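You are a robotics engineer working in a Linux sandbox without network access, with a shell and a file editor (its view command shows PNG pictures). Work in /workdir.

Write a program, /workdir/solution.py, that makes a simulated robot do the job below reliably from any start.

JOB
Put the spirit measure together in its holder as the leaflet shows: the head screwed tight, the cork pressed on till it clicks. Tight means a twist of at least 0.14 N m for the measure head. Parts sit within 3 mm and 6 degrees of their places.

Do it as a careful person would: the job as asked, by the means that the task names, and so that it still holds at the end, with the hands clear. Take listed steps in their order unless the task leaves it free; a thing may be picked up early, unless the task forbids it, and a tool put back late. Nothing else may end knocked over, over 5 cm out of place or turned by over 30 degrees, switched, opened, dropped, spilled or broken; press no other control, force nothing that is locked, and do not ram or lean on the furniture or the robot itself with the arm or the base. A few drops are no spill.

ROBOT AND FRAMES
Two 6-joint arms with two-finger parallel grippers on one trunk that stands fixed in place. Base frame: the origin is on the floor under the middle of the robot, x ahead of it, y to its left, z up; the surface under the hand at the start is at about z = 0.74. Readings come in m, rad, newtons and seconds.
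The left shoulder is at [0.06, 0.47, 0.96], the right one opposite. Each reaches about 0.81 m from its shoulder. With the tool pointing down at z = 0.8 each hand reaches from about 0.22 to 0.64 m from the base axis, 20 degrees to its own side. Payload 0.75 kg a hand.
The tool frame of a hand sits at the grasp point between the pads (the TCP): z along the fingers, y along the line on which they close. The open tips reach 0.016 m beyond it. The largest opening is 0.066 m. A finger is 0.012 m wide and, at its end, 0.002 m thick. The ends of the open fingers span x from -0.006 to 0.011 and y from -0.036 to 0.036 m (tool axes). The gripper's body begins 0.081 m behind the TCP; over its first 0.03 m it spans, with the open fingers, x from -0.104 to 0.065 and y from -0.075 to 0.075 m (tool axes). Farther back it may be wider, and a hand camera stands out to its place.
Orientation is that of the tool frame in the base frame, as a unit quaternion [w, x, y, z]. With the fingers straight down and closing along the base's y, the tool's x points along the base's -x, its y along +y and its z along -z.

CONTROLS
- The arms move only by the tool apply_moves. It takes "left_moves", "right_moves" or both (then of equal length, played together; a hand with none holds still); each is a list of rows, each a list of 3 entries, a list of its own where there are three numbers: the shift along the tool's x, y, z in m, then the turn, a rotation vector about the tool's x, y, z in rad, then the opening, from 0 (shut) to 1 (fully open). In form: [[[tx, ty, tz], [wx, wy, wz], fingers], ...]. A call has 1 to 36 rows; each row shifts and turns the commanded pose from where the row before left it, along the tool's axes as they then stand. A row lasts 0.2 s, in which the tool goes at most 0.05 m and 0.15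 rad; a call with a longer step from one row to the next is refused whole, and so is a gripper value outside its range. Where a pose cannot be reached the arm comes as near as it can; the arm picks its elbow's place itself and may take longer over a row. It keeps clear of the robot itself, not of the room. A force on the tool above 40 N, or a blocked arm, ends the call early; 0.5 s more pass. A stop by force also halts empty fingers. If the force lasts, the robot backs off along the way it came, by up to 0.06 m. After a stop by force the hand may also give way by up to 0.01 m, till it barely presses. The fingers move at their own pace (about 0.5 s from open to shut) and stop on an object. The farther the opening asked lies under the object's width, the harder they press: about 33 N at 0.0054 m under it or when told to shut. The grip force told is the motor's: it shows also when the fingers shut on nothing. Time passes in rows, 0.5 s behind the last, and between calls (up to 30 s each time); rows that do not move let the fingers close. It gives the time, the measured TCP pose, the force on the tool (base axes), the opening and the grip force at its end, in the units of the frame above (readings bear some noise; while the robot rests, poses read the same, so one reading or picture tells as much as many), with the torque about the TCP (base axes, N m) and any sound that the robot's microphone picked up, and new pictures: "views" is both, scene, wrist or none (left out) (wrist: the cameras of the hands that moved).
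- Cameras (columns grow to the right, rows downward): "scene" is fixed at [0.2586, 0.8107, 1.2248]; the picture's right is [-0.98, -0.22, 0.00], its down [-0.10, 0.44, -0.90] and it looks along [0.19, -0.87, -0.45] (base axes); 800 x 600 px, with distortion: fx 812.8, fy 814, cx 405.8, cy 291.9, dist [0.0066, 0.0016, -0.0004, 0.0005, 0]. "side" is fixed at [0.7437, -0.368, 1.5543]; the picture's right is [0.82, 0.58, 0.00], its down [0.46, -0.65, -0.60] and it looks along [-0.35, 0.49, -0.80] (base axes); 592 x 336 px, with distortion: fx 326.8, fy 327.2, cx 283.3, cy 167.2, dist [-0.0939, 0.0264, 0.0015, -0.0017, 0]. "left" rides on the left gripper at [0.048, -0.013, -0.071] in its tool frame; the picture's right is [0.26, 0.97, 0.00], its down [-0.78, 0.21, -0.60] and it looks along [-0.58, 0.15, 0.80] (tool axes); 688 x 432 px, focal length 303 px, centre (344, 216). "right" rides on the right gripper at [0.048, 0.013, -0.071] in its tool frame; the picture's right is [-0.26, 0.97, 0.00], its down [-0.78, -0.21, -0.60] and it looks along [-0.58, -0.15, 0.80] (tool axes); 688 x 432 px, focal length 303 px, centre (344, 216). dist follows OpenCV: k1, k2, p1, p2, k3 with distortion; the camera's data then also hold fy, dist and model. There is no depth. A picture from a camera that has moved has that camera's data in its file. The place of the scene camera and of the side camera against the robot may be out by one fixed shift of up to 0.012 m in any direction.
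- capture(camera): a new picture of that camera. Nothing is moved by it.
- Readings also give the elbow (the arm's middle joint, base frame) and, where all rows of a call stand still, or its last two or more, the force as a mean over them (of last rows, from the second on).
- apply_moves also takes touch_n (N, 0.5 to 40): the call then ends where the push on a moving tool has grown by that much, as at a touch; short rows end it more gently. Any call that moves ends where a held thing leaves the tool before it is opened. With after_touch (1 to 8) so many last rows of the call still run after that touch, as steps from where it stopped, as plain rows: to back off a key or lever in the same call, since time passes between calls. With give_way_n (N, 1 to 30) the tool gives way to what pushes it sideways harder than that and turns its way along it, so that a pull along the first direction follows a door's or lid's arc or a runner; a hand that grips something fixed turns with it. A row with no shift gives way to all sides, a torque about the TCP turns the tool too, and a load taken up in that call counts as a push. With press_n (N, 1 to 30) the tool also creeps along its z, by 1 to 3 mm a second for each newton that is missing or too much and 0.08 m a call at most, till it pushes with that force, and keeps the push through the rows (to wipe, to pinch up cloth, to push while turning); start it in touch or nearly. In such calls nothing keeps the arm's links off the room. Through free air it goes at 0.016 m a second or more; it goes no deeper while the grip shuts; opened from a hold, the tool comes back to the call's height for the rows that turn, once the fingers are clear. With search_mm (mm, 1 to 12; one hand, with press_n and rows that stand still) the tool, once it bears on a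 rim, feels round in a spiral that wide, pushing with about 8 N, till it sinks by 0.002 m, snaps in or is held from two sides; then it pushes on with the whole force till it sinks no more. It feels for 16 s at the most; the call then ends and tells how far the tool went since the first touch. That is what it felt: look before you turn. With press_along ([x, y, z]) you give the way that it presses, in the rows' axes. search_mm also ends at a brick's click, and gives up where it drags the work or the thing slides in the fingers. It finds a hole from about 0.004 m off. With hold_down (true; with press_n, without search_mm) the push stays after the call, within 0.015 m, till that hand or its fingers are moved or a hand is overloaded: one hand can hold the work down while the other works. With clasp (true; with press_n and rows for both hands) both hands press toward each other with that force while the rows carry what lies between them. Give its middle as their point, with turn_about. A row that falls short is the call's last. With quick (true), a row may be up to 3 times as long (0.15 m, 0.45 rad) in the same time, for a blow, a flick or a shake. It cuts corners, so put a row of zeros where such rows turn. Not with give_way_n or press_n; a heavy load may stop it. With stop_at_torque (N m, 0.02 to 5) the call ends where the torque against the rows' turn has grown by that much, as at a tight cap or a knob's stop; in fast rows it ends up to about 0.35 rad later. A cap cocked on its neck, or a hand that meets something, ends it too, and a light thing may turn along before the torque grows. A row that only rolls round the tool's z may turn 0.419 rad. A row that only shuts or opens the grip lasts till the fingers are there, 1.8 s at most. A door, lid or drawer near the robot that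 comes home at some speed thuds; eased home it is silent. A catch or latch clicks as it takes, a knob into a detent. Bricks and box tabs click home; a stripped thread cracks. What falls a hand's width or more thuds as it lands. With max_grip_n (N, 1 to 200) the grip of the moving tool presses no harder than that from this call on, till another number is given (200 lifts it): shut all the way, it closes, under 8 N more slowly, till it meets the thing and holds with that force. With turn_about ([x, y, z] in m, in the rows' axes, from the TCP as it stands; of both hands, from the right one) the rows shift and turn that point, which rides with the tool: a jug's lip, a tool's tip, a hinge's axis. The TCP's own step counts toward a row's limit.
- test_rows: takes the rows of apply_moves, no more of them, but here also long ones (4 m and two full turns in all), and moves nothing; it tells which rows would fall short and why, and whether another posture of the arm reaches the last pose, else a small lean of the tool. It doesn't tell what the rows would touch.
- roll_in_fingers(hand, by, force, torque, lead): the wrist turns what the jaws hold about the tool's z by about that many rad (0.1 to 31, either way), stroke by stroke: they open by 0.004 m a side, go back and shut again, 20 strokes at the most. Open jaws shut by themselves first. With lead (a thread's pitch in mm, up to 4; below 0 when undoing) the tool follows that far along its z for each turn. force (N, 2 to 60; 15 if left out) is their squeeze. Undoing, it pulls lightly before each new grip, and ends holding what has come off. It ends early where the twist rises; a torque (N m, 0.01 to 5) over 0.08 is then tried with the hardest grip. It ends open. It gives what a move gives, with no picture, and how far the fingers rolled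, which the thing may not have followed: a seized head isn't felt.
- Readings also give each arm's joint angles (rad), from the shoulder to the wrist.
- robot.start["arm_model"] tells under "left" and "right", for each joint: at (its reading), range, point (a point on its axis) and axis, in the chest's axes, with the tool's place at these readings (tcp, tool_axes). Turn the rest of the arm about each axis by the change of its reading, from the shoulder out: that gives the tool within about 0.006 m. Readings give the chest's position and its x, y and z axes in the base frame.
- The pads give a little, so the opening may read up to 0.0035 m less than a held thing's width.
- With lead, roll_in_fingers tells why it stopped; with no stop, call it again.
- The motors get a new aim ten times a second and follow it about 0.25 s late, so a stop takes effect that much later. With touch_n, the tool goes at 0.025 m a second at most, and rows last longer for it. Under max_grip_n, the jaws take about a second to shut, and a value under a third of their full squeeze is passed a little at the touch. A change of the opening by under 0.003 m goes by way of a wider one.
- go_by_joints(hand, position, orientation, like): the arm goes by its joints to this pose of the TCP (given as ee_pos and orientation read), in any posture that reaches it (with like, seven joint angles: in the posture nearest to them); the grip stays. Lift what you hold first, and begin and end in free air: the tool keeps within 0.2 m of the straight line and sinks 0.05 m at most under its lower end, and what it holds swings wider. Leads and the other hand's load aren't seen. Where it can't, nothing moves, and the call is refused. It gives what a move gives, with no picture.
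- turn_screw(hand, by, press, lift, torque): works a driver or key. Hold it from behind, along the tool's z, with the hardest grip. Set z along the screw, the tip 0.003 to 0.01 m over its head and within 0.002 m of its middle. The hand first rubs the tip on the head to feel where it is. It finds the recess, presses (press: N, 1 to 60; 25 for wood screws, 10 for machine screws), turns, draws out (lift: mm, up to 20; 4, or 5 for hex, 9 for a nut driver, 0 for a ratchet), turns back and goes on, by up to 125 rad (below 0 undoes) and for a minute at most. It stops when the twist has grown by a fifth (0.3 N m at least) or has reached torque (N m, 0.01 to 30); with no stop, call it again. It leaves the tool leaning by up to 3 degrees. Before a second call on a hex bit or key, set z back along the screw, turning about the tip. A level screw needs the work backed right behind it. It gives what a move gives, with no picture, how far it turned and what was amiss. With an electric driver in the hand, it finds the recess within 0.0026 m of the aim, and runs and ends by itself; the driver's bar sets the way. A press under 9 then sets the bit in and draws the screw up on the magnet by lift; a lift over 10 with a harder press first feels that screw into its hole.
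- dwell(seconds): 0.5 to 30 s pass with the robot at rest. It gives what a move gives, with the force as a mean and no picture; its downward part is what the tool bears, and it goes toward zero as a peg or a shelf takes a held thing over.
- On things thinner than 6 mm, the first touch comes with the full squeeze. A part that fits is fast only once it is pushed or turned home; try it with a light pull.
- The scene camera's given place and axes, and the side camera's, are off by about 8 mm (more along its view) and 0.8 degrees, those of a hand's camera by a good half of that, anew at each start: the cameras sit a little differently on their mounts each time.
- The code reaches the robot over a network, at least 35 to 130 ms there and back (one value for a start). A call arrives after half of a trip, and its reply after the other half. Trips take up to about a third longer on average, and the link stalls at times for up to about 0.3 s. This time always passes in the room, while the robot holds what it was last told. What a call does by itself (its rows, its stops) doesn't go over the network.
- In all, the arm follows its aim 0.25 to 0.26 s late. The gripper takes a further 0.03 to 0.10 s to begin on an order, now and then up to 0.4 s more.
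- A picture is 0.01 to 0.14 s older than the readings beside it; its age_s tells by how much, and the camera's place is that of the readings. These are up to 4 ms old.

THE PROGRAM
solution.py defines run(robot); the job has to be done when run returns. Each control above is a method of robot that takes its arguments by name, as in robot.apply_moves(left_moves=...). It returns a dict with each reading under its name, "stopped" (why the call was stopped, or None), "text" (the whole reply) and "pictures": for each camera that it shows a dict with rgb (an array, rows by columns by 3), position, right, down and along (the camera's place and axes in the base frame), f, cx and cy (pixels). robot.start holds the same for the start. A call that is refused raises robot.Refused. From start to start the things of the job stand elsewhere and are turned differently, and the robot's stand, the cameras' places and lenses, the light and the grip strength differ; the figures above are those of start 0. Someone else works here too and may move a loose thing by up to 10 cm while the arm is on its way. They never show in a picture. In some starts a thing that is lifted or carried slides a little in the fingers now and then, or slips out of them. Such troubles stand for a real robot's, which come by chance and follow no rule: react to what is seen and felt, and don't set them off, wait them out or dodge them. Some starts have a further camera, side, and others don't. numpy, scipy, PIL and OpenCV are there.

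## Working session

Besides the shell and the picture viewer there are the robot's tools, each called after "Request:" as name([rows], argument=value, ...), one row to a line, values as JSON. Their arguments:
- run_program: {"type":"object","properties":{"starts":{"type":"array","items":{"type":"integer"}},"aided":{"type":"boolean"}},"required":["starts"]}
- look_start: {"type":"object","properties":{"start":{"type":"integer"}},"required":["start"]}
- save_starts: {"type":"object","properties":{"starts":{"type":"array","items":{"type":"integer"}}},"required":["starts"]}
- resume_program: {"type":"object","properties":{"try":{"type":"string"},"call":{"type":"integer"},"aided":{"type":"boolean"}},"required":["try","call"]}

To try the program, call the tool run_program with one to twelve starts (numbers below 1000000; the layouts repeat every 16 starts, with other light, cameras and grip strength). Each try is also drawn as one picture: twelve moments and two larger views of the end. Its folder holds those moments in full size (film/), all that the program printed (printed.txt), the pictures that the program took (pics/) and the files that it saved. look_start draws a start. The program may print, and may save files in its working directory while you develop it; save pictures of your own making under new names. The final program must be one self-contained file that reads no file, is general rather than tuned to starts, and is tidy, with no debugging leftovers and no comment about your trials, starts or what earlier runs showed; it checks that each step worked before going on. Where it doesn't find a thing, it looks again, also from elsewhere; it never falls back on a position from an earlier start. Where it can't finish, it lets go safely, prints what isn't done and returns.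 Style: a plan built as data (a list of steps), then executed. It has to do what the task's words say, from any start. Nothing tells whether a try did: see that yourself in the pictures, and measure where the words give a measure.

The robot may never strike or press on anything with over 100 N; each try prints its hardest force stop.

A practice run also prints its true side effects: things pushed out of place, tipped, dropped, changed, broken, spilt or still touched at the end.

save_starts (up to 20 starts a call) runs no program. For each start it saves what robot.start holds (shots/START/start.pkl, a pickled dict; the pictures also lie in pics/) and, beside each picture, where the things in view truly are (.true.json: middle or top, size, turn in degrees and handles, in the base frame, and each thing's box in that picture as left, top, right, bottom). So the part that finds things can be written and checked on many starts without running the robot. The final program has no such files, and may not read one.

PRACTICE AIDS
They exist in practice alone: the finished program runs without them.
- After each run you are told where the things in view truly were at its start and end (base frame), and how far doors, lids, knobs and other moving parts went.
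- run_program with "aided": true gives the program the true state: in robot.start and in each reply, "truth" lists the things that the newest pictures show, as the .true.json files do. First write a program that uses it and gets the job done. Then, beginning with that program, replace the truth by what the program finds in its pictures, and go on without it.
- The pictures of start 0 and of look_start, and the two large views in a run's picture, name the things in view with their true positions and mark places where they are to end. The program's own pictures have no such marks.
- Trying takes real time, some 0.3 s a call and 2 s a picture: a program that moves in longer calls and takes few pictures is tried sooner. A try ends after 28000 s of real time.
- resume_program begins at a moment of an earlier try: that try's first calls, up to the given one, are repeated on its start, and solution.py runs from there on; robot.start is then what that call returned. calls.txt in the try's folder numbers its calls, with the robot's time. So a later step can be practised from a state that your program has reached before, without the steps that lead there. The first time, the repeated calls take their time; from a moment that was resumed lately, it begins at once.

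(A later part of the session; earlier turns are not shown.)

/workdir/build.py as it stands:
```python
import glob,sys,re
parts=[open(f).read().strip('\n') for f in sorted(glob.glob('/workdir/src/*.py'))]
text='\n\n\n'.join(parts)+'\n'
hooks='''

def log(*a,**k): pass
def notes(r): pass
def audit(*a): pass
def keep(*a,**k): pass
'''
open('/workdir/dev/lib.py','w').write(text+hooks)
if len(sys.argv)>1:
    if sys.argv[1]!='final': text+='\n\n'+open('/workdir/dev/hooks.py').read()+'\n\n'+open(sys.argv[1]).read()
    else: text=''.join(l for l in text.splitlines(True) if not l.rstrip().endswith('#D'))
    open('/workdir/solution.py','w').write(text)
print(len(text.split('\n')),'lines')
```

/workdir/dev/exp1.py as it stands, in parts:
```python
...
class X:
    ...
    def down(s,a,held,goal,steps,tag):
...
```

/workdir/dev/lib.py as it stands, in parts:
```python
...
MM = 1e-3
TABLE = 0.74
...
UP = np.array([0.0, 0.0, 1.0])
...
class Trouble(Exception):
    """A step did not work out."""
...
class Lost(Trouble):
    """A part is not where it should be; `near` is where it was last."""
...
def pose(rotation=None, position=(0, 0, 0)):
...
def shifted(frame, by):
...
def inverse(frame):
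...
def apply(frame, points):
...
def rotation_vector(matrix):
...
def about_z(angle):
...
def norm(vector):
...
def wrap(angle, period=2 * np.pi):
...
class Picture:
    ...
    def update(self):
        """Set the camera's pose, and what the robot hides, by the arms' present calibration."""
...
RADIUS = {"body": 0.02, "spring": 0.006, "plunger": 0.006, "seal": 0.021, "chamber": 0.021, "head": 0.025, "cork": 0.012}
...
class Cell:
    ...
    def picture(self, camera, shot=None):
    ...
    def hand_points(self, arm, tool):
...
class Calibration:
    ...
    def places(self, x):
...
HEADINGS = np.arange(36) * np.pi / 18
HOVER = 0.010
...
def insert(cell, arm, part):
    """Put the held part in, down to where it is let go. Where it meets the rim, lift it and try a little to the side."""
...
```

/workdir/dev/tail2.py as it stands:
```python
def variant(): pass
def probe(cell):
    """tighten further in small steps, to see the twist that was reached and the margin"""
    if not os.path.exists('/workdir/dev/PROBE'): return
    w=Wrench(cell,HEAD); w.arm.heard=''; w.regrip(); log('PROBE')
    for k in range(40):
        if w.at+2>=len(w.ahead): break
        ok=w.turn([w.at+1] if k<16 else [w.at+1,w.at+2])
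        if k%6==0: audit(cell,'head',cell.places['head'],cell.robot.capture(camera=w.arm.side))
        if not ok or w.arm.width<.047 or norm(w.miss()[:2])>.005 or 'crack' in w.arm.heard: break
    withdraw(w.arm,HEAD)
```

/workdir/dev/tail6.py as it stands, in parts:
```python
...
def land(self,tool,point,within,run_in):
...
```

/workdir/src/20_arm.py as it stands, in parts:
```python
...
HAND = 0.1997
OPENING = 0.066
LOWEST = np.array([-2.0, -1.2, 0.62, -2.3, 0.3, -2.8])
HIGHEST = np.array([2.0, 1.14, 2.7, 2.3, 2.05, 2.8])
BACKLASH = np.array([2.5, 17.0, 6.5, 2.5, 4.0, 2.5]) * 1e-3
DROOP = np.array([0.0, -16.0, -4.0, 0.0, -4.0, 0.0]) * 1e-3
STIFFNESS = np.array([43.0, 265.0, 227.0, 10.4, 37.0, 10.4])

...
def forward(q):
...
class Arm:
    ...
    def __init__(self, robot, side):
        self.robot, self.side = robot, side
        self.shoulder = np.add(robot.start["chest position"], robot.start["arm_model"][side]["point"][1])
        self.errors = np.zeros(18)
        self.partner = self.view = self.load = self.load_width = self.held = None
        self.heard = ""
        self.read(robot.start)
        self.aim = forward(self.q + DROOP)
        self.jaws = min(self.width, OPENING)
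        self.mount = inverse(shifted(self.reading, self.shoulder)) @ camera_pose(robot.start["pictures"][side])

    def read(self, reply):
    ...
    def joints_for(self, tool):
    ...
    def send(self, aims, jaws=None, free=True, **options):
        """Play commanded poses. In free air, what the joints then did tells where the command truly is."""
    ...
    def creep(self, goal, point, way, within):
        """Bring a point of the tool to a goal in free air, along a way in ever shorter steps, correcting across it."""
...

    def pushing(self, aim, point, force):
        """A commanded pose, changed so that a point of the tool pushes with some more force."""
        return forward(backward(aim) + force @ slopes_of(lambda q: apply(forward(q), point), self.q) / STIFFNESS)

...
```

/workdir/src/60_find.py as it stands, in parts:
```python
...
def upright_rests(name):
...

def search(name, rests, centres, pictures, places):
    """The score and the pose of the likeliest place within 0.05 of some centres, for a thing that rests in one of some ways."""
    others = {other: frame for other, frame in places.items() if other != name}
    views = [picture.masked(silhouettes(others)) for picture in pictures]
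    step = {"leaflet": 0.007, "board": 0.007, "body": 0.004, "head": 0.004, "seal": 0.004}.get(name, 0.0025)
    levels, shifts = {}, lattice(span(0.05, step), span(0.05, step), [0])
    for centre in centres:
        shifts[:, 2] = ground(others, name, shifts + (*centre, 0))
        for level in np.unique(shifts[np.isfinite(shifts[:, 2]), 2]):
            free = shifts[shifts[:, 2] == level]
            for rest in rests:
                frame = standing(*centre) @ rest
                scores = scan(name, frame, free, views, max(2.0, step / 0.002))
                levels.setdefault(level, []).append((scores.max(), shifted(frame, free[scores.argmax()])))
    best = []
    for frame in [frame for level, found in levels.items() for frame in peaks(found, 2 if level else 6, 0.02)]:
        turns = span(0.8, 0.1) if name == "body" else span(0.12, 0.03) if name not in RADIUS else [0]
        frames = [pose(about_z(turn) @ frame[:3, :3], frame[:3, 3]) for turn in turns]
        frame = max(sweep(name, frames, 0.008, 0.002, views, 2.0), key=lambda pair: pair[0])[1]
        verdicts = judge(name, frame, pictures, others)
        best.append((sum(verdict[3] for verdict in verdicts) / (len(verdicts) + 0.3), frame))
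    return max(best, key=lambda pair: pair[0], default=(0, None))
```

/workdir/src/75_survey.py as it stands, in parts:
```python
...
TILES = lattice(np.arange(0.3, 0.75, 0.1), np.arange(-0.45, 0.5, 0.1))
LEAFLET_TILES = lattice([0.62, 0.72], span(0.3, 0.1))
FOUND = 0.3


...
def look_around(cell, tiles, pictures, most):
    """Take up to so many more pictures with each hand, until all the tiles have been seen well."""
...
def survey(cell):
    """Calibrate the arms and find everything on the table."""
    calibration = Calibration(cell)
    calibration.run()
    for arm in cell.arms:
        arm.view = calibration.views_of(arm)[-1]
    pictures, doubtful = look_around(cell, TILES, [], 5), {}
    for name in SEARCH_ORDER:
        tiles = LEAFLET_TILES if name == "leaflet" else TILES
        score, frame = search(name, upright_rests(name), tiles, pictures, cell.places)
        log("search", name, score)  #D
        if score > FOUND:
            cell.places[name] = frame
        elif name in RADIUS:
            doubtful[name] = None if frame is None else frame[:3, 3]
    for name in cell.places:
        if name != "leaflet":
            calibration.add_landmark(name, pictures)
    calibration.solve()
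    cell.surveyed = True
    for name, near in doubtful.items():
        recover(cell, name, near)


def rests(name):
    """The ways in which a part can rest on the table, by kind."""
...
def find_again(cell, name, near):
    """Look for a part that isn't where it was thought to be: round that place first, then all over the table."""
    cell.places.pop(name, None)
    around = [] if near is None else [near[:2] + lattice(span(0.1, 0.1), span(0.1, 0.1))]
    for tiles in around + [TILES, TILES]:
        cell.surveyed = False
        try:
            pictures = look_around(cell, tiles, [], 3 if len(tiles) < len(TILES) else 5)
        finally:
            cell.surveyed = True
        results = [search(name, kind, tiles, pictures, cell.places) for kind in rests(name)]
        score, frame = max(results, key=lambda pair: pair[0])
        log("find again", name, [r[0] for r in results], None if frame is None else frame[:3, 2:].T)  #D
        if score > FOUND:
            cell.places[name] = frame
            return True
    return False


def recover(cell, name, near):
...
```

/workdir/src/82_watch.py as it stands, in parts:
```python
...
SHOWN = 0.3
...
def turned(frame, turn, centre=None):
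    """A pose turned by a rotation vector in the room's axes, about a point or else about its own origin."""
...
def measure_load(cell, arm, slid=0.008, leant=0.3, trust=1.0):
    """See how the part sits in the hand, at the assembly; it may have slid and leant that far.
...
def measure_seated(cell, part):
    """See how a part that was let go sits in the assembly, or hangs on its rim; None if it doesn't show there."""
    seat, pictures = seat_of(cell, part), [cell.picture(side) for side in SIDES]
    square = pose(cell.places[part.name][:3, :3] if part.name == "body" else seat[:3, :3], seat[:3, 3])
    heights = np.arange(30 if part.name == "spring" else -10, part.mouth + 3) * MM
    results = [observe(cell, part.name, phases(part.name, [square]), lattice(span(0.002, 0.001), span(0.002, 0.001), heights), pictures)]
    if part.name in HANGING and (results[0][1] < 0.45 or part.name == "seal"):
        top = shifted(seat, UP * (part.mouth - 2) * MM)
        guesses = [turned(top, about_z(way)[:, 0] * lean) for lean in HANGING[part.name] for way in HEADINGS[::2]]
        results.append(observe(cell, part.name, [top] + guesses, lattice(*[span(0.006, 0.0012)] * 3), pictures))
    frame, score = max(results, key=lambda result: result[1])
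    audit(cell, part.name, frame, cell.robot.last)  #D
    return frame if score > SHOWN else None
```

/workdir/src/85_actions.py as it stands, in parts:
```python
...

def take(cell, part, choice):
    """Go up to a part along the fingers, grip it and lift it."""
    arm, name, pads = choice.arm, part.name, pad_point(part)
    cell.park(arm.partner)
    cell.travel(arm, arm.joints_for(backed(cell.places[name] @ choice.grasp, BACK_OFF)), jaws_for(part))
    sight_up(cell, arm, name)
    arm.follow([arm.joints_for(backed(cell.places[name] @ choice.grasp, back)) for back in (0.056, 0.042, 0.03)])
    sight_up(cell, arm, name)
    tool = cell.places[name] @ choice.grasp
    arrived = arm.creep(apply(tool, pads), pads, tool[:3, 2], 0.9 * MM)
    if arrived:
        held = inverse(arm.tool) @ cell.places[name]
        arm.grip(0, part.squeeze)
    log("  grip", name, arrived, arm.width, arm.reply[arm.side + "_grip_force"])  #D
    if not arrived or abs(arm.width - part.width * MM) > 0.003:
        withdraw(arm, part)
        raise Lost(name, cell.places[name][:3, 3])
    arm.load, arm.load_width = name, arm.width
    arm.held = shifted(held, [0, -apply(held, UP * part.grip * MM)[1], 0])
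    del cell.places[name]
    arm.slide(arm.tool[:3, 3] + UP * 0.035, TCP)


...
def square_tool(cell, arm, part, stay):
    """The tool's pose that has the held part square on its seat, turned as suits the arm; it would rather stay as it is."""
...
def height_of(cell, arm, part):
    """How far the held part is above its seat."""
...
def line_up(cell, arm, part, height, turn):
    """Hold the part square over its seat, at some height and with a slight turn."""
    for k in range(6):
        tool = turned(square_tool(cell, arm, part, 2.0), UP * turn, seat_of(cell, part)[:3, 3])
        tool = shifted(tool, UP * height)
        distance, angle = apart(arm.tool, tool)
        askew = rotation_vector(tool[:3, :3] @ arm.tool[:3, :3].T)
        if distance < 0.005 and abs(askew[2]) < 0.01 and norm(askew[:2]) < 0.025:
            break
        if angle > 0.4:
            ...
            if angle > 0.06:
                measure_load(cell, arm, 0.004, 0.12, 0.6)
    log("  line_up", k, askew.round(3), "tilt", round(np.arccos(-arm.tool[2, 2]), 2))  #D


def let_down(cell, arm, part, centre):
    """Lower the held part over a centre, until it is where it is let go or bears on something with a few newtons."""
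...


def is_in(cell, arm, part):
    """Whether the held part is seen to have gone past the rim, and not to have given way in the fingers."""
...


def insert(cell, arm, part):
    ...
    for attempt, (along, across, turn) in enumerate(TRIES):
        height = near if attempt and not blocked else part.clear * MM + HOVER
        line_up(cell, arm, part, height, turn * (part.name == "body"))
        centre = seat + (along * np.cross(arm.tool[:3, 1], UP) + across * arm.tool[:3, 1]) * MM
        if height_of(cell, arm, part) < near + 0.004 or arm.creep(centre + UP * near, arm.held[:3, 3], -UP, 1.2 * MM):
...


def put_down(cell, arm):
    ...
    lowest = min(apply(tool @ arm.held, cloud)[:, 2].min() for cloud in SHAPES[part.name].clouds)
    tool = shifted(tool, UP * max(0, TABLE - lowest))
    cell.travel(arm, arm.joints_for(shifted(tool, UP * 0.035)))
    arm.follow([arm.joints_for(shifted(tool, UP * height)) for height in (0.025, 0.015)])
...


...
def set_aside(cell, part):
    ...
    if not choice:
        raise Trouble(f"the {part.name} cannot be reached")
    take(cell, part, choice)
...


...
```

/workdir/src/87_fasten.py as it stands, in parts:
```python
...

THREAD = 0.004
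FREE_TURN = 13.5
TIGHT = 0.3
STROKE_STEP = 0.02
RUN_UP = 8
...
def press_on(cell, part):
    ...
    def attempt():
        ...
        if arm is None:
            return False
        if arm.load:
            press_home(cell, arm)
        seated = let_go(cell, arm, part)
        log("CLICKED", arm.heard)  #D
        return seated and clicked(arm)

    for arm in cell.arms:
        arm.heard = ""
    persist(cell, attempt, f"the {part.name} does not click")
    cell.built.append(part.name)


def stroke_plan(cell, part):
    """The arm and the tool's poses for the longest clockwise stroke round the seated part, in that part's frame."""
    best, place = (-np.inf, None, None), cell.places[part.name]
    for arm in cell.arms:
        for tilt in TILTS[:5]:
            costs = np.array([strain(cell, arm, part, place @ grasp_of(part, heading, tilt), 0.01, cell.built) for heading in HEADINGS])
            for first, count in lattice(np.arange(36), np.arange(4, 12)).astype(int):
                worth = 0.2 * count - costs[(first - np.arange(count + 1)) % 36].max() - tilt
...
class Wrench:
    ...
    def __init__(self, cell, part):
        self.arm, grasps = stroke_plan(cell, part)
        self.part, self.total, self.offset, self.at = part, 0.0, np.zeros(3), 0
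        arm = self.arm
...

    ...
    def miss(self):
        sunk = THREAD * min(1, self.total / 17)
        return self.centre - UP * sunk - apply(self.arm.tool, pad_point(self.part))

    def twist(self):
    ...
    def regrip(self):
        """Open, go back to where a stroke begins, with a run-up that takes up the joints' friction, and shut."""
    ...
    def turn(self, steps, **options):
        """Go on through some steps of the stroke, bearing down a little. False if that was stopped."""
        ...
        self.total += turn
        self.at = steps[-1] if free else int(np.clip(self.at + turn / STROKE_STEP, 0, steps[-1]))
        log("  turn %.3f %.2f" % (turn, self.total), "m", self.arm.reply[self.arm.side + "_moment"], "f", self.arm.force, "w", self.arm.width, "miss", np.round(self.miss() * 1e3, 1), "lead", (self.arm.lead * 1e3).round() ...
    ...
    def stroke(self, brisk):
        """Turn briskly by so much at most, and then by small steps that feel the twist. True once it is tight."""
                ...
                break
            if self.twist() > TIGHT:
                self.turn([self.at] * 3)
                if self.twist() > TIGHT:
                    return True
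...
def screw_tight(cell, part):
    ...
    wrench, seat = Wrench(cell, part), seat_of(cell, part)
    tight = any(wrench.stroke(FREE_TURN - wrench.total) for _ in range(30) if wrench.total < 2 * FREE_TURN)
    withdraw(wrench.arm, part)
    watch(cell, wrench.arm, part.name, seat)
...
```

```bash
cd /workdir; cp -r src src_024; python - <<'EOF'
import re
def sub(path, old, new):
    t=open(path).read(); assert t.count(old)==1,(path,old,t.count(old)); open(path,'w').write(t.replace(old,new))
A='src/20_arm.py'
sub(A,'STIFFNESS = np','WIND_BACK = np.array([6.0, 28.0, 14.0, 12.0, 12.0, 12.0]) * 1e-3\nSTIFFNESS = np')
sub(A,'''    def pushing(self''','''    def land(self, tool, point, within):
        """Come down onto a pose in free air, over again with a corrected aim until a point of the tool is in place.

        The joints are wound back each time, so that they come to rest ready to go on straight down.
        """
        end, top = self.joints_for(tool), self.joints_for(shifted(tool, UP * RUN_IN))
        way = np.sign(end - top)
        last = forward(end + DROOP + way * BACKLASH)
        aims = [forward(top + DROOP - way * WIND_BACK)] * 2 + [shifted(last, UP * RUN_IN * k / 4) for k in range(4, -1, -1)]
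        trace = []  #D
        for attempt in range(8):
            if not self.send([shifted(aim, self.allowance) for aim in aims], free=False):
                break
            miss = apply(tool, point) - apply(self.tool, point)
            trace.append("%.1f,%.1f,%.1f" % tuple(-miss * 1e3))  #D
            if norm(miss[:2]) < within * (1 + attempt / 10) and abs(miss[2]) < 1.5 * MM:
                break
            self.allowance = np.clip(self.allowance + miss * (0.9 if norm(miss) > 2 * MM else 0.7), -0.01, 0.01)
        log("  land", " ".join(trace), "rot", (rotation_vector(self.tool[:3, :3] @ tool[:3, :3].T) * 1e3).round())  #D

    def pushing(self''')
sub(A,'OPENING = 0.066\n','OPENING = 0.066\nRUN_IN = 0.01\n')
sub(A,'''        self.heard = ""
''','''        self.heard, self.allowance = "", np.zeros(3)
''')
B='src/85_actions.py'
sub(B,'''    tool = cell.places[name] @ choice.grasp
    arrived = arm.creep(apply(tool, pads), pads, tool[:3, 2], 0.9 * MM)
''','''    tool = off_table(cell, arm, cell.places[name] @ choice.grasp)
    arm.creep(apply(tool, pads), pads, tool[:3, 2], 0.9 * MM)
    arrived = norm(apply(arm.tool, pads) - apply(tool, pads)) < 0.003
''')
sub(B,'''def take(cell, part, choice):''','''def off_table(cell, arm, tool):
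    """A pose of the tool, raised if need be so that the finger tips just clear the table."""
    return shifted(tool, UP * max(0, TABLE + 0.5 * MM - cell.hand_points(arm, tool)[:, 2].min()))


def take(cell, part, choice):''')
t=open(B).read()
a=t.index('def let_down'); b=t.index('def is_in')
t=t[:a]+'''def hover(cell, arm, part, centre, height, turn, within):
    """Hold the part square, but for a slight turn, with its lower end at some height right over a centre."""
    tool = turned(square_tool(cell, arm, part, 100.0), UP * turn)
    arm.land(shifted(tool, centre + UP * height - (tool @ arm.held)[:3, 3]), arm.held[:3, 3], within)


def let_down(cell, arm, part, centre):
    """Lower the held part over a centre, until it is where it is let go or bears on something with a few newtons."""
    slack, waited = arm.aim[2, 3] - height_of(cell, arm, part), 0
    trace = []  #D
    for _ in range(50):
        height, miss = height_of(cell, arm, part), (centre - apply(arm.tool, arm.held[:3, 3])) * (1, 1, 0)
        spare = 0.009 - (slack + height - arm.aim[2, 3])
        trace.append(np.r_[-miss[:2], height, slack + height - arm.aim[2, 3]] * 1e3)  #D
        waited = waited + 1 if spare < MM else 0
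        if height < (part.release + 1.5) * MM or waited > 4:
            break
        miss *= max(0, 1 - 0.7 * MM / (norm(miss) + 1e-9))
        if waited and height > (part.mouth - 3) * MM:
            miss += about_z(1.6 * waited)[:, 0] * 1.2 * MM
        arm.send([shifted(arm.aim, 0.7 * miss - UP * np.clip(spare, 0, 2 * MM))], free=False)
    log("  down", len(trace), " ".join("%.1f,%.1f,%.0f,%.0f" % tuple(t) for t in trace[::len(trace) // 9 + 1] + trace[-1:]))  #D


'''+t[b:]
open(B,'w').write(t)
sub(B,'''        height = near if attempt and not blocked else part.clear * MM + HOVER
        line_up(cell, arm, part, height, turn * (part.name == "body"))
''','''        height, turn = near if attempt and not blocked else part.clear * MM + HOVER, turn * (part.name == "body")
        line_up(cell, arm, part, height, turn)
''')
sub(B,'''            measure_load(cell, arm, 0.004, 0.12, 0.6)
            arm.creep(centre + UP * (part.mouth + 5) * MM, arm.held[:3, 3], -UP, 0.7 * MM)
''','''            hover(cell, arm, part, centre, (part.mouth + 7) * MM, turn, 1.2 * MM)
            measure_load(cell, arm, 0.004, 0.12, 0.6)
            hover(cell, arm, part, centre, (part.mouth + 4.5) * MM, turn, 0.45 * MM)
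''')
sub(B,'''    tool = shifted(tool, UP * max(0, TABLE - lowest))
''','''    tool = off_table(cell, arm, shifted(tool, UP * max(0, TABLE - lowest)))
''')
sub(B,'''        raise Trouble(f"the {part.name} cannot be reached")''','''        raise Lost(part.name, cell.places[part.name][:3, 3])''')
W='src/82_watch.py'
sub(W,'np.arange(30 if part.name == "spring"','np.arange(34 if part.name == "spring"')
sub(W,'''    return frame if score > SHOWN else None''','''    return frame if score > (SURE if part.name == "spring" else SHOWN) else None''')
F='src/60_find.py'
sub(F,'def search(name, rests, centres, pictures, places):','def search(name, rests, centres, pictures, places, count):')
sub(F,'2 if level else 6, 0.02','2 if level else count, 0.02')
S='src/75_survey.py'
sub(S,'FOUND = 0.3\n','FOUND, SURE = 0.3, 0.38\n')
sub(S,'''    pictures, doubtful = look_around(cell, TILES, [], 5), {}''','''    pictures, doubtful = look_around(cell, TILES, [], 5), []''')
sub(S,'''tiles, pictures, cell.places)
        log("search", name, score)  #D
        if score > FOUND:
            cell.places[name] = frame
        elif name in RADIUS:
            doubtful[name] = None if frame is None else frame[:3, 3]
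''','''tiles, pictures, cell.places, 6)
        log("search", name, score)  #D
        if score > SURE:
            cell.places[name] = frame
        elif name in RADIUS:
            doubtful.append(name)
''')
sub(S,'''    for name, near in doubtful.items():
        recover(cell, name, near)
''','''    pictures = [picture.update() for picture in dict.fromkeys(pictures + [view[0] for view in calibration.views])]
    for name in doubtful:
        score, frame = search(name, upright_rests(name), TILES, pictures, cell.places, 12)
        log("search again", name, score)  #D
        if score > FOUND:
            cell.places[name] = frame
        else:
            recover(cell, name, None if frame is None else frame[:3, 3])
''')
sub(S,'''        results = [search(name, kind, tiles, pictures, cell.places) for kind in rests(name)]
        score, frame = max(results, key=lambda pair: pair[0])
''','''        results = [search(name, kind, tiles, pictures, cell.places, 10) for kind in rests(name)]
        score, frame = max([(weight * score, frame) for weight, (score, frame) in zip((1, 0.87), results)], key=lambda pair: pair[0])
''')
G='src/87_fasten.py'
sub(G,'THREAD = 0.004\nFREE_TURN = 13.5\n','THREAD = 0.0048\nFREE_TURN = 19.0\n')
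sub(G,'min(1, self.total / 17)','min(1, self.total / FREE_TURN)')
sub(G,'''self.part, self.total, self.offset, self.at = part, 0.0, np.zeros(3), 0''','''self.part, self.total, self.offset, self.at, self.twists = part, 0.0, np.zeros(3), 0, [0.0] * 4''')
sub(G,'self.at + turn / STROKE_STEP','self.at + abs(turn) / STROKE_STEP')
sub(G,'''                break
            if self.twist() > TIGHT:
''','''                break
            self.twists.append(self.twist())
            if self.twist() > TIGHT:
''')
sub(G,'''        return False


def screw_tight''','''        return False

    def jammed(self):
        """Whether the twist came all at once, instead of growing as the seal is squeezed."""
        return np.median(self.twists[-4:-1]) < 0.14

    def reverse(self):
        self.ahead, self.back, self.at = self.back[::-1], self.ahead[::-1], len(self.ahead) - 1 - self.at

    def back_off(self, strokes):
        log("JAMMED", self.total, self.twists[-5:])  #D
        self.reverse()
        for _ in range(strokes):
            self.regrip()
            self.turn(range(RUN_UP + 1, len(self.ahead), 2))
        self.reverse()
        self.twists = [0.0] * 4


def screw_tight''')
sub(G,'''    tight = any(wrench.stroke(FREE_TURN - wrench.total) for _ in range(30) if wrench.total < 2 * FREE_TURN)
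''','''    for strokes in (1, 2, 4, 0):
        tight = any(wrench.stroke(FREE_TURN - wrench.total) for _ in range(45) if wrench.total < 1.5 * FREE_TURN)
        if not (tight and wrench.jammed()):
            break
        wrench.back_off(strokes)
''')
EOF
python build.py dev/tail2.py; cd dev; cat t9.py; cat t10.py | head -40
```

```text
2109 lines
from dv import *
import mock,sys,os,snap
sys.path.insert(0,'/workdir'); import solution as S
os.makedirs('/tmp/m%s'%sys.argv[1],exist_ok=True); os.chdir('/tmp/m%s'%sys.argv[1])
s=int(sys.argv[1]); m=mock.Mock(s); D=pickle.load(open(f'/tmp/surv{s}.pkl','rb'))
cap=m.capture
def capture(camera):
    r=cap(camera)
    if camera in SIDES:
        T=shifted(forward(m.q[camera]),m.A[camera].shoulder)@m.A[camera].mount
        r['pictures']={camera:dict(r['pictures'][camera],position=T[:3,3],right=T[:3,0],down=T[:3,1],along=T[:3,2])}
    return r
m.capture=capture; m.dwell=lambda seconds:m.reply()
am=m.apply_moves; W=[0]
def apply_moves(**kw):
    am(**kw)
    for k in SIDES: m.w[k]=max(m.w[k],W[0])
    return m.reply()
m.apply_moves=apply_moves
def survey(cell):
    cell.places=dict(D['places']); cell.surveyed=True
    for a,e in zip(cell.arms,D['errors']): a.errors=e; a.view=cell.picture(a.side)
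S.PLAN[0]=(S.PLAN[0][0],survey); S.SHOWN=-1
su,ob=S.sight_up,S.observe
def sight_up(cell,arm,name):
    p=cell.places[name]; su(cell,arm,name); cell.places[name]=p; W[0]=S.PARTS[name].width*MM
def observe(cell,name,guesses,shifts,pictures):
    P=dict(cell.places); t=time.time(); ob(cell,name,guesses,shifts,pictures); S.log('  cpu',round(time.time()-t,1)); cell.places=P; return guesses[0],1
S.sight_up,S.observe=sight_up,observe
S.Cell.robot=None; S.run(m); print(m.calls,m.rows)
import sys,re
s=open('/workdir/dev/t9.py').read().replace("S.Cell.robot=None;","""S.PLAN[2:8]=[('x',lambda c:[(c.places.__setitem__(p.name,S.seat_of(c,p)),c.built.append(p.name)) for p in list(S.PARTS.values())[:6]])]
S.Wrench.twist=lambda w:.4*(w.total>16.5 or w.total<0)
ms=S.measure_seated; S.measure_seated=lambda c,p:S.shifted(ms(c,p),-S.UP*.003*(p.name=='head'))
S.clicked=lambda a:m.t%7<2 or not a.load
S.Cell.robot=None;""")
exec(s)
import resource; print(resource.getrusage(0).ru_maxrss//1024,"MB")
```

```bash
cd /workdir; cat > dev/ed.py <<'EOF'
def sub(path, old, new):
    path='/workdir/src/'+[f for f in __import__('os').listdir('/workdir/src') if f.startswith(path)][0]
    t=open(path).read(); assert t.count(old)==1,(path,old,t.count(old)); open(path,'w').write(t.replace(old,new))
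EOF
python - <<'EOF'
import sys; sys.path.insert(0,'dev')
from ed import sub
sub('85','''def square_tool(cell, arm, part, stay):
    """The tool's pose that has the held part square on its seat, turned as suits the arm; it would rather stay as it is."""
''','''def square_tools(cell, arm, part):
    """The tool's poses that have the held part square on its seat, the nearest first."""
''')
sub('85','''    turns = np.array([0, np.pi]) if part.name == "body" else now + HEADINGS
    tools = [seat @ pose(about_z(turn)) @ inverse(arm.held) for turn in turns]
    rise = (part.clear - part.release) * MM + HOVER
''','''    turns = np.pi * (round(now / np.pi) + np.arange(2)) if part.name == "body" else now + HEADINGS
    return [seat @ pose(about_z(turn)) @ inverse(arm.held) for turn in turns]


def square_tool(cell, arm, part, stay):
    """The one of those poses that suits the arm; it would rather stay as it is."""
    tools, rise = square_tools(cell, arm, part), (part.clear - part.release) * MM + HOVER
''')
sub('85','stay * (np.abs(wrap(turns - now)) > 0.1)','stay * (np.arange(len(tools)) > 0)')
sub('85','turned(square_tool(cell, arm, part, 100.0), UP * turn)','turned(square_tools(cell, arm, part)[0], UP * turn)')
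sub('85','''(part.mouth + 9) * MM, 0
''','''(part.mouth + 10) * MM, 0
    arm.allowance = UP * 3 * MM
''')
sub('85','arm.held[:3, 3], -UP, 1.2 * MM):','arm.held[:3, 3], -UP, 2 * MM):')
EOF
python build.py dev/tail2.py; cd dev; sed -i 's/w.total>16.5 or w.total<0/w.total>20.5/' t10.py; (timeout 500 python t9.py 9 2>&1 | tail -5) & (timeout 500 python t10.py 5 2>&1 | tail -5); wait; grep -E 'land|down|  in|FIT' /tmp/m9/log.txt | cut -c1-170 | head -40; grep -E 'JAM|SCREW|Trace|Error' /tmp/m5/log.txt
```

```text
2114 lines
The measure is put together.
t 544.4 cpu 8
588 1870
158 MB
Stopped: the head does not screw down tight. Not done: screw the head tight; press the cork on.
t 692.2 cpu 29
931 2174
FIT body left 0.1 tilt 0.35 t 0
  land -0.5,-0.4,2.6 -0.0,-0.0,0.3 rot [-0.  0.  0.]
  land 0.0,-0.2,0.4 rot [-1. -0. -0.]
  down 9 0.0,-0.2,16,-0 -0.1,0.1,12,-0 -0.1,0.1,8,0 -0.0,0.0,4,-0 -0.0,0.2,-0,-0 -0.0,0.2,-0,-0
  in True [-0.   0.2 -0.4] axis [-0. -0.] t 36.6
FIT spring right 0.81 tilt 0.6 t 39.6
  land -0.1,0.1,2.9 -0.1,0.0,0.3 rot [-0.  1.  1.]
  land -0.1,-0.0,0.3 rot [-0.  1.  1.]
  down 7 -0.1,-0.0,53,0 -0.0,-0.0,51,-0 -0.0,0.0,49,-0 -0.1,0.0,47,-0 -0.1,-0.0,45,-0 -0.1,0.1,43,-0 -0.0,0.1,41,-0 -0.0,0.1,41,-0
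  in True [-0.   0.1 40.6] axis [ 0. -0.] t 82.4
FIT plunger right 0.26 tilt 0.6 t 85.4
  land -0.7,0.5,2.7 -0.0,0.0,0.3 rot [-1. -1.  2.]
  land -0.0,0.0,0.3 rot [-0. -0.  2.]
  down 9 -0.0,0.0,32,0 -0.1,0.1,28,-0 -0.1,0.0,24,-0 -0.0,0.1,20,-0 -0.1,0.0,15,-0 -0.1,0.0,15,-0
  in True [-0.1  0.  15.5] axis [-0.  0.] t 125.8
FIT seal right 0.36 tilt 0.6 t 128.8
  land -0.7,0.5,2.8 0.1,0.1,0.3 rot [ 0. -1.  1.]
  land 0.1,0.1,0.3 rot [-0.  0.  1.]
  down 12 0.1,0.1,53,0 0.2,0.0,49,-0 0.2,-0.0,45,-0 0.2,-0.1,41,-0 0.3,-0.1,37,-0 0.3,-0.2,32,-0 0.4,-0.2,30,-0
  in True [ 0.4 -0.2 30.4] axis [-0.  0.] t 173.4
FIT chamber left 0.37 tilt 0.48 t 176.4
  land -0.6,-0.5,2.8 -0.1,-0.1,0.3 rot [-1.  0. -1.]
  land -0.0,-0.1,0.3 rot [-0.  1. -1.]
  down 6 -0.0,-0.1,10,-0 -0.0,-0.1,8,0 -0.0,-0.0,6,0 0.0,-0.0,4,-0 -0.0,-0.0,2,-0 -0.1,0.0,-0,-0 -0.1,0.0,-0,-0
  in True [-0.1  0.  -0.3] axis [ 0. -0.] t 226.8
FIT head left 0.65 tilt 0.35 t 229.8
  land -0.3,-0.8,3.8 -0.0,-0.1,0.3 rot [-0. -0. -1.]
  land -0.0,-0.1,0.3 rot [-1.  0. -1.]
  down 8 -0.0,-0.1,14,0 -0.1,-0.2,12,0 -0.1,-0.1,10,0 -0.1,-0.0,8,-0 -0.1,-0.0,6,0 -0.1,-0.0,4,0 -0.1,-0.0,2,0 -0.1,0.0,-0,-0 -0.1,0.0,-0,-0
  in True [-0.1  0.  -0.4] axis [-0.  0.] t 272.0
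    raise Trouble(f"the {part.name} does not screw down tight")
solution.Trouble: the head does not screw down tight
SCREW right 96 tilt 0.48 t 0
JAMMED 20.52847499806204 [np.float64(0.0), np.float64(0.0), np.float64(0.0), np.float64(0.0), np.float64(0.4)]
JAMMED 20.52834668416705 [np.float64(0.0), np.float64(0.0), np.float64(0.0), np.float64(0.0), np.float64(0.4)]
JAMMED 20.529336697557504 [np.float64(0.0), np.float64(0.0), np.float64(0.0), np.float64(0.0), np.float64(0.4)]
JAMMED 20.550998837750473 [np.float64(0.0), np.float64(0.0), np.float64(0.0), np.float64(0.0), np.float64(0.4)]
SCREWED True 20.550998837750473 [ 0.  0. -3.]
```

Request:
run_program(starts=[48,50,51,53,55,58,59,60,61,63], aided=true)

```text
start 48: the program ran to its end; ended at 743 s after 467 calls; force stops 0; side effects: none; picture: runs/028_start48/film.png
truly, at the start (base frame, m): measure body middle [0.409, 0.341, 0.787], turned -67.0 degrees; measure spring middle [0.558, 0.085, 0.751], turned 25.0 degrees; brass plunger middle [0.582, -0.217, 0.763], turned -53.0 degrees; red seal middle [0.395, -0.237, 0.76], turned -103.0 degrees; clear chamber middle [0.614, 0.22, 0.758], turned -66.0 degrees; measure head middle [0.389, 0.236, 0.765], turned 154.0 degrees; tapered cork middle [0.536, -0.01, 0.752], turned 179.0 degrees; draining board middle [0.409, -0.177, 0.751], turned -103.0 degrees
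truly, at the end (base frame, m): measure body middle [0.48, 0.081, 0.795], turned -90.0 degrees; measure spring middle [0.48, 0.08, 0.805], turned 107.0 degrees; brass plunger middle [0.48, 0.08, 0.825], turned -90.0 degrees; red seal middle [0.48, 0.081, 0.796], turned -156.0 degrees; clear chamber middle [0.48, 0.081, 0.817], turned -109.0 degrees; measure head middle [0.48, 0.081, 0.854], turned -10.0 degrees; tapered cork middle [0.48, 0.081, 0.866], turned 147.0 degrees; draining board middle [0.406, -0.178, 0.751], turned -105.0 degrees
The measure is put together.
t 742.7 cpu 73

start 50: the program ran to its end; ended at 1584 s after 1164 calls; force stops 0; side effects: none; picture: runs/028_start50/film.png
truly, at the start (base frame, m): measure body middle [0.568, 0.023, 0.787], turned 73.0 degrees; measure spring middle [0.504, -0.106, 0.751], turned -142.0 degrees; brass plunger middle [0.527, -0.163, 0.763], turned 119.0 degrees; red seal middle [0.49, -0.378, 0.76], turned -102.0 degrees; clear chamber middle [0.444, 0.097, 0.758], turned -155.0 degrees; measure head middle [0.523, 0.163, 0.765], turned -102.0 degrees; tapered cork middle [0.376, 0.043, 0.752], turned 144.0 degrees; draining board middle [0.503, -0.317, 0.751], turned -102.0 degrees; leaflet middle [0.75, -0.041, 0.873], turned -93.0 degrees
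truly, at the end (base frame, m): measure body middle [0.479, -0.02, 0.795], turned 90.0 degrees; measure spring middle [0.479, -0.02, 0.805], turned -115.0 degrees; brass plunger middle [0.479, -0.02, 0.825], turned 152.0 degrees; red seal middle [0.48, -0.021, 0.796], turned -124.0 degrees; clear chamber middle [0.48, -0.019, 0.817], turned 143.0 degrees; measure head middle [0.479, -0.02, 0.854], turned 99.0 degrees; tapered cork middle [0.479, -0.02, 0.866], turned 114.0 degrees; draining board middle [0.501, -0.317, 0.751], turned -103.0 degrees
The measure is put together.
t 1584.1 cpu 136

start 51: the program ran to its end; ended at 958 s after 569 calls; force stops 0; side effects: none; picture: runs/028_start51/film.png
truly, at the start (base frame, m): measure body middle [0.432, 0.109, 0.787], turned -108.0 degrees; measure spring middle [0.538, -0.068, 0.751], turned 67.0 degrees; brass plunger middle [0.438, -0.173, 0.763], turned -84.0 degrees; red seal middle [0.623, -0.265, 0.76], turned -86.0 degrees; clear chamber middle [0.479, 0.424, 0.758], turned -39.0 degrees; measure head middle [0.64, 0.358, 0.765], turned -75.0 degrees; tapered cork middle [0.419, -0.071, 0.752], turned -63.0 degrees; draining board middle [0.619, -0.203, 0.751], turned -86.0 degrees
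truly, at the end (base frame, m): measure body middle [0.53, 0.03, 0.795], turned -90.0 degrees; brass plunger middle [0.53, 0.031, 0.825], turned -62.0 degrees; red seal middle [0.53, 0.03, 0.796], turned -145.0 degrees; clear chamber middle [0.529, 0.03, 0.817], turned -141.0 degrees; measure head middle [0.53, 0.03, 0.854], turned 121.0 degrees; tapered cork middle [0.53, 0.03, 0.866], turned -84.0 degrees
The measure is put together.
t 957.5 cpu 83

start 53: the program ran to its end; ended at 768 s after 500 calls; force stops 0; side effects: none; picture: runs/028_start53/film.png
truly, at the start (base frame, m): measure body middle [0.449, 0.067, 0.787], turned -54.0 degrees; measure spring middle [0.572, 0.006, 0.751], turned 118.0 degrees; brass plunger middle [0.359, -0.032, 0.763], turned -55.0 degrees; red seal middle [0.511, -0.34, 0.76], turned -90.0 degrees; clear chamber middle [0.564, 0.211, 0.758], turned 97.0 degrees; measure head middle [0.552, -0.099, 0.765], turned -52.0 degrees; tapered cork middle [0.374, -0.133, 0.752], turned 137.0 degrees; draining board middle [0.511, -0.278, 0.751], turned -90.0 degrees
truly, at the end (base frame, m): measure body middle [0.48, -0.021, 0.795], turned -91.0 degrees; measure spring middle [0.48, -0.021, 0.805], turned 163.0 degrees; brass plunger middle [0.479, -0.021, 0.825], turned -26.0 degrees; red seal middle [0.48, -0.02, 0.796], turned -112.0 degrees; clear chamber middle [0.48, -0.021, 0.817], turned 34.0 degrees; measure head middle [0.48, -0.021, 0.854], turned -141.0 degrees; tapered cork middle [0.48, -0.021, 0.866], turned 77.0 degrees; draining board middle [0.509, -0.278, 0.751], turned -92.0 degrees
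The measure is put together.
t 768.2 cpu 74

start 55: the program ran to its end; ended at 1180 s after 842 calls; force stops 0; side effects: none; picture: runs/028_start55/film.png
truly, at the start (base frame, m): measure body middle [0.588, 0.241, 0.787], turned -169.0 degrees; measure spring middle [0.615, 0.086, 0.751], turned -48.0 degrees; brass plunger middle [0.502, -0.272, 0.763], turned 57.0 degrees; red seal middle [0.451, -0.167, 0.76], turned -99.0 degrees; clear chamber middle [0.362, 0.137, 0.758], turned -48.0 degrees; measure head middle [0.664, 0.353, 0.765], turned -145.0 degrees; tapered cork middle [0.576, -0.177, 0.752], turned -10.0 degrees; draining board middle [0.461, -0.106, 0.751], turned -99.0 degrees
truly, at the end (base frame, m): measure body middle [0.48, 0.08, 0.795], turned 90.0 degrees; measure spring middle [0.48, 0.08, 0.805], turned -64.0 degrees; brass plunger middle [0.48, 0.08, 0.825], turned 165.0 degrees; red seal middle [0.48, 0.079, 0.796], turned -147.0 degrees; clear chamber middle [0.48, 0.08, 0.817], turned 2.0 degrees; measure head middle [0.48, 0.08, 0.854], turned 54.0 degrees; tapered cork middle [0.48, 0.08, 0.866], turned -1.0 degrees; draining board middle [0.455, -0.107, 0.751], turned -100.0 degrees
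The measure is put together.
t 1179.5 cpu 118

start 58: the program ran to its end; ended at 881 s after 626 calls; force stops 0; side effects: none; picture: runs/028_start58/film.png
truly, at the start (base frame, m): measure body middle [0.414, -0.148, 0.787], turned 80.0 degrees; measure spring middle [0.501, -0.059, 0.751], turned -102.0 degrees; brass plunger middle [0.355, -0.153, 0.763], turned -39.0 degrees; red seal middle [0.56, -0.249, 0.76], turned -74.0 degrees; clear chamber middle [0.387, 0.336, 0.758], turned -172.0 degrees; measure head middle [0.409, 0.147, 0.765], turned -131.0 degrees; tapered cork middle [0.421, -0.215, 0.752], turned -70.0 degrees; draining board middle [0.543, -0.189, 0.751], turned -74.0 degrees; leaflet middle [0.739, -0.02, 0.873], turned -94.0 degrees
truly, at the end (base frame, m): measure body middle [0.48, 0.03, 0.795], turned 90.0 degrees; measure spring middle [0.479, 0.03, 0.805], turned -102.0 degrees; brass plunger middle [0.479, 0.03, 0.825], turned -108.0 degrees; red seal middle [0.48, 0.03, 0.796], turned -64.0 degrees; clear chamber middle [0.479, 0.031, 0.817], turned 87.0 degrees; measure head middle [0.482, 0.027, 0.861], turned 171.0 degrees; tapered cork middle [0.421, -0.215, 0.752], turned -70.0 degrees; draining board middle [0.543, -0.189, 0.751], turned -74.0 degrees
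Stopped: the head is not where it should be. Not done: screw the head tight; press the cork on.
t 880.8 cpu 88

start 59: the program ran to its end; ended at 790 s after 487 calls; force stops 0; side effects: none; picture: runs/028_start59/film.png
truly, at the start (base frame, m): measure body middle [0.519, 0.225, 0.787], turned -46.0 degrees; measure spring middle [0.519, -0.163, 0.751], turned 79.0 degrees; brass plunger middle [0.402, -0.024, 0.763], turned 98.0 degrees; red seal middle [0.405, -0.262, 0.76], turned -80.0 degrees; clear chamber middle [0.318, 0.083, 0.758], turned 131.0 degrees; measure head middle [0.564, 0.334, 0.765], turned 9.0 degrees; tapered cork middle [0.554, 0.144, 0.752], turned -160.0 degrees; draining board middle [0.394, -0.201, 0.751], turned -80.0 degrees
truly, at the end (base frame, m): measure body middle [0.48, 0.08, 0.795], turned -90.0 degrees; measure spring middle [0.48, 0.08, 0.805], turned 149.0 degrees; brass plunger middle [0.48, 0.08, 0.825], turned 113.0 degrees; red seal middle [0.48, 0.08, 0.796], turned -123.0 degrees; clear chamber middle [0.479, 0.08, 0.817], turned 123.0 degrees; measure head middle [0.48, 0.08, 0.854], turned -139.0 degrees; tapered cork middle [0.48, 0.08, 0.866], turned -160.0 degrees; draining board middle [0.394, -0.201, 0.751], turned -80.0 degrees
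The measure is put together.
t 789.8 cpu 84

start 60: the program ran to its end; ended at 782 s after 491 calls; force stops 0; side effects: none; picture: runs/028_start60/film.png
truly, at the start (base frame, m): measure body middle [0.386, 0.111, 0.787], turned -124.0 degrees; measure spring middle [0.512, -0.16, 0.751], turned -165.0 degrees; brass plunger middle [0.504, -0.235, 0.771], turned 177.0 degrees; red seal middle [0.479, -0.348, 0.76], turned -87.0 degrees; clear chamber middle [0.507, 0.254, 0.758], turned 104.0 degrees; measure head middle [0.602, 0.233, 0.765], turned -13.0 degrees; tapered cork middle [0.532, 0.038, 0.752], turned -152.0 degrees; draining board middle [0.475, -0.286, 0.751], turned -87.0 degrees
truly, at the end (base frame, m): measure body middle [0.53, -0.069, 0.795], turned -90.0 degrees; measure spring middle [0.53, -0.07, 0.805], turned 142.0 degrees; brass plunger middle [0.531, -0.07, 0.825], turned -129.0 degrees; red seal middle [0.53, -0.069, 0.796], turned -135.0 degrees; clear chamber middle [0.53, -0.069, 0.817], turned 33.0 degrees; measure head middle [0.53, -0.069, 0.854], turned -153.0 degrees; tapered cork middle [0.53, -0.069, 0.866], turned -150.0 degrees; draining board middle [0.474, -0.287, 0.751], turned -88.0 degrees
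The measure is put together.
t 781.6 cpu 73

start 61: the program ran to its end; ended at 1091 s after 754 calls; force stops 0; side effects: none; picture: runs/028_start61/film.png
truly, at the start (base frame, m): measure body middle [0.556, 0.205, 0.787], turned -79.0 degrees; measure spring middle [0.659, -0.13, 0.751], turned 94.0 degrees; brass plunger middle [0.62, -0.298, 0.763], turned 134.0 degrees; red seal middle [0.407, -0.248, 0.76], turned -102.0 degrees; clear chamber middle [0.422, 0.202, 0.758], turned 138.0 degrees; measure head middle [0.449, 0.294, 0.765], turned -77.0 degrees; tapered cork middle [0.38, 0.102, 0.752], turned 0.0 degrees; draining board middle [0.419, -0.188, 0.751], turned -102.0 degrees
truly, at the end (base frame, m): measure body middle [0.48, 0.081, 0.795], turned -91.0 degrees; red seal middle [0.48, 0.08, 0.796], turned 179.0 degrees; clear chamber middle [0.48, 0.081, 0.817], turned 177.0 degrees; measure head middle [0.48, 0.081, 0.854], turned -139.0 degrees; tapered cork middle [0.48, 0.081, 0.866], turned -21.0 degrees; draining board middle [0.421, -0.188, 0.751], turned -101.0 degrees
The measure is put together.
t 1090.6 cpu 97

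start 63: the program ran to its end; ended at 1010 s after 696 calls; force stops 0; side effects: none; picture: runs/028_start63/film.png
truly, at the start (base frame, m): measure body middle [0.393, 0.09, 0.787], turned 85.0 degrees; measure spring middle [0.389, -0.121, 0.751], turned 110.0 degrees; brass plunger middle [0.419, -0.01, 0.763], turned -156.0 degrees; red seal middle [0.593, -0.255, 0.76], turned -73.0 degrees; clear chamber middle [0.41, 0.18, 0.758], turned -46.0 degrees; measure head middle [0.502, 0.109, 0.765], turned -58.0 degrees; tapered cork middle [0.512, -0.373, 0.752], turned 61.0 degrees; draining board middle [0.575, -0.196, 0.751], turned -73.0 degrees
truly, at the end (base frame, m): measure body middle [0.53, -0.02, 0.795], turned 90.0 degrees; brass plunger middle [0.53, -0.02, 0.825], turned -153.0 degrees; red seal middle [0.53, -0.021, 0.796], turned -93.0 degrees; clear chamber middle [0.53, -0.021, 0.817], turned -4.0 degrees; measure head middle [0.53, -0.02, 0.854], turned -128.0 degrees; tapered cork middle [0.53, -0.02, 0.866], turned 21.0 degrees; draining board middle [0.572, -0.196, 0.751], turned -74.0 degrees
The measure is put together.
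t 1010.3 cpu 91
```

```bash
cd /workdir; cat > dev/ov.sh <<'EOF'
for d in runs/$1_*; do echo "$(basename $d): $(grep -E '^(FIT|LOST|SLIP|BAD|PUT|SCREW|CLICK|  in |find|STOP|JAM|search again)' $d/log.txt | awk '/^FIT/{printf "\n   %s %s: ",$2,$3;next} /^  in/{printf "%s ",substr($2,1,1);next} {printf "[%s] ",substr($0,1,52)}')"; done
EOF
bash dev/ov.sh 028 | sed 's/\[CLICKED[^]]*\]/[CLICK]/'
```

```text
028_start48: 
   body left: T 
   spring left: T 
   plunger right: T 
   seal right: T 
   chamber left: T 
   head left: T [SCREW left 96 tilt 0.23 t 436.2] [SCREWED True 20.785416253183943 [ 0.3  0.1 -4.8]] 
   cork right: T [CLICK] 
028_start50: 
   body left: [LOST body] [find again body [np.float64(0.5696092718326574), np.] 
   body right: F F T 
   spring right: T 
   plunger right: T 
   seal right: [STOP right stopped in row 1 (right hand): the held t] F [BAD GRIP the seal sits badly in the hand] [PUT DOWN seal [ 0.3673 -0.0371  0.7569] [-0.2183 -0.] 
   seal right: [LOST seal] [find again seal [np.float64(0.784533848205231)] [[ 0] 
   seal right: F [STOP right stopped in row 3 (right hand): the held t] F F F F F F [BAD GRIP the seal does not go in] [PUT DOWN seal [ 0.3602 -0.0398  0.7415] [-0.01   -0.] 
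   seal right: F F F F F F F [BAD GRIP the seal does not go in] [PUT DOWN seal [ 0.3599 -0.0396  0.7402] [-0.0003 -0.] 
   seal right: T 
   chamber left: T 
   head left: T [SCREW right 96 tilt 0.48 t 1272.6] [SCREWED True 20.56511431028568 [ 0.4  0.1 -5.2]] 
   cork right: T [CLICK] 
028_start51: 
   body left: T 
   spring right: T 
   plunger right: T 
   seal right: [STOP right stopped in row 1 (right hand): the held t] [SLIPPED] 
   seal left: T 
   chamber left: T 
   head left: T [SCREW left 88 tilt 0.6 t 599.0] [SCREWED True 20.988141414909574 [ 0.2  0.2 -5.4]] 
   cork right: [LOST cork] [find again cork [np.float64(0.7389256998533618), np.] 
   cork left: T [CLICK] 
028_start53: 
   body left: F T 
   spring left: T 
   plunger right: T 
   seal right: T 
   chamber left: T 
   head right: T [SCREW right 96 tilt 0.48 t 471.9] [SCREWED True 20.594865155041436 [ 0.3  0.1 -5.2]] 
   cork right: T [CLICK] 
028_start55: 
   body left: F F F F F F F [BAD GRIP the body does not go in] [PUT DOWN body [0.5599 0.201  0.7399] [0.0024 0.0003]] 
   body left: F F T 
   spring left: T 
   plunger right: T 
   seal right: [LOST seal] [find again seal [np.float64(0.5911854085307511)] [[ ] 
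   seal right: F [BAD GRIP the seal sits badly in the hand] [PUT DOWN seal [0.3613 0.0042 0.7497] [-0.0036 -0.027] 
   seal left: T 
   chamber left: T 
   head left: T [SCREW left 96 tilt 0.23 t 884.8] [SCREWED True 20.666229695455534 [ 0.4 -0.  -5. ]] 
   cork right: T [CLICK] 
028_start58: 
   body right: T 
   spring right: [LOST spring] [find again spring [np.float64(0.4290874990255098), n] 
   spring right: F T 
   plunger right: T 
   seal right: [STOP right stopped in row 1 (right hand): the held t] F F F F F F F [BAD GRIP the seal does not go in] [PUT DOWN seal [0.3596 0.0002 0.7438] [0.1325 0.127 ]] 
   seal left: T 
   chamber left: T 
   head left: T [SCREW left 96 tilt 0.48 t 867.5] 
028_start59: 
   body left: T 
   spring right: T 
   plunger left: T 
   seal right: T 
   chamber left: [LOST chamber] [find again chamber [np.float64(0.6811464387101248), ] 
   chamber left: T 
   head left: T [SCREW left 96 tilt 0.23 t 489.5] [SCREWED True 20.579123744150273 [-0.3 -0.2 -4.6]] 
   cork left: T [CLICK] 
028_start60: 
   body right: T 
   spring right: T 
   plunger right: T 
   seal right: T 
   chamber left: T 
   head left: T [SCREW right 96 tilt 0.48 t 478.2] [SCREWED True 20.830686183259257 [ 0.4 -0.3 -4.9]] 
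   cork left: T [CLICK] 
028_start61: [search again spring 0.40435270410453167] 
   body left: T 
   spring right: F F F F T 
   plunger right: T 
   seal right: F [SLIPPED] 
   seal left: F F T 
   chamber left: T 
   head left: T [SCREW left 96 tilt 0.23 t 717.0] [JAMMED 19.640021485409132 [0.02, 0.06, 0.01, 0.19, 0] [SCREWED True 20.72930020070266 [ 0.2 -0.1 -5.6]] 
   cork left: T [CLICK] 
028_start63: 
   body right: T 
   spring right: F F F F F F F [BAD GRIP the spring does not go in] [PUT DOWN spring [0.3211 0.0016 0.7424] [-0.028  -0.0] 
   spring right: T 
   plunger right: T 
   seal right: T 
   chamber left: T 
   head left: T [SCREW right 79 tilt 0.6 t 711.3] [SCREWED True 20.7917053468055 [ 0.3  0.  -5. ]] 
   cork right: T [CLICK] 
```

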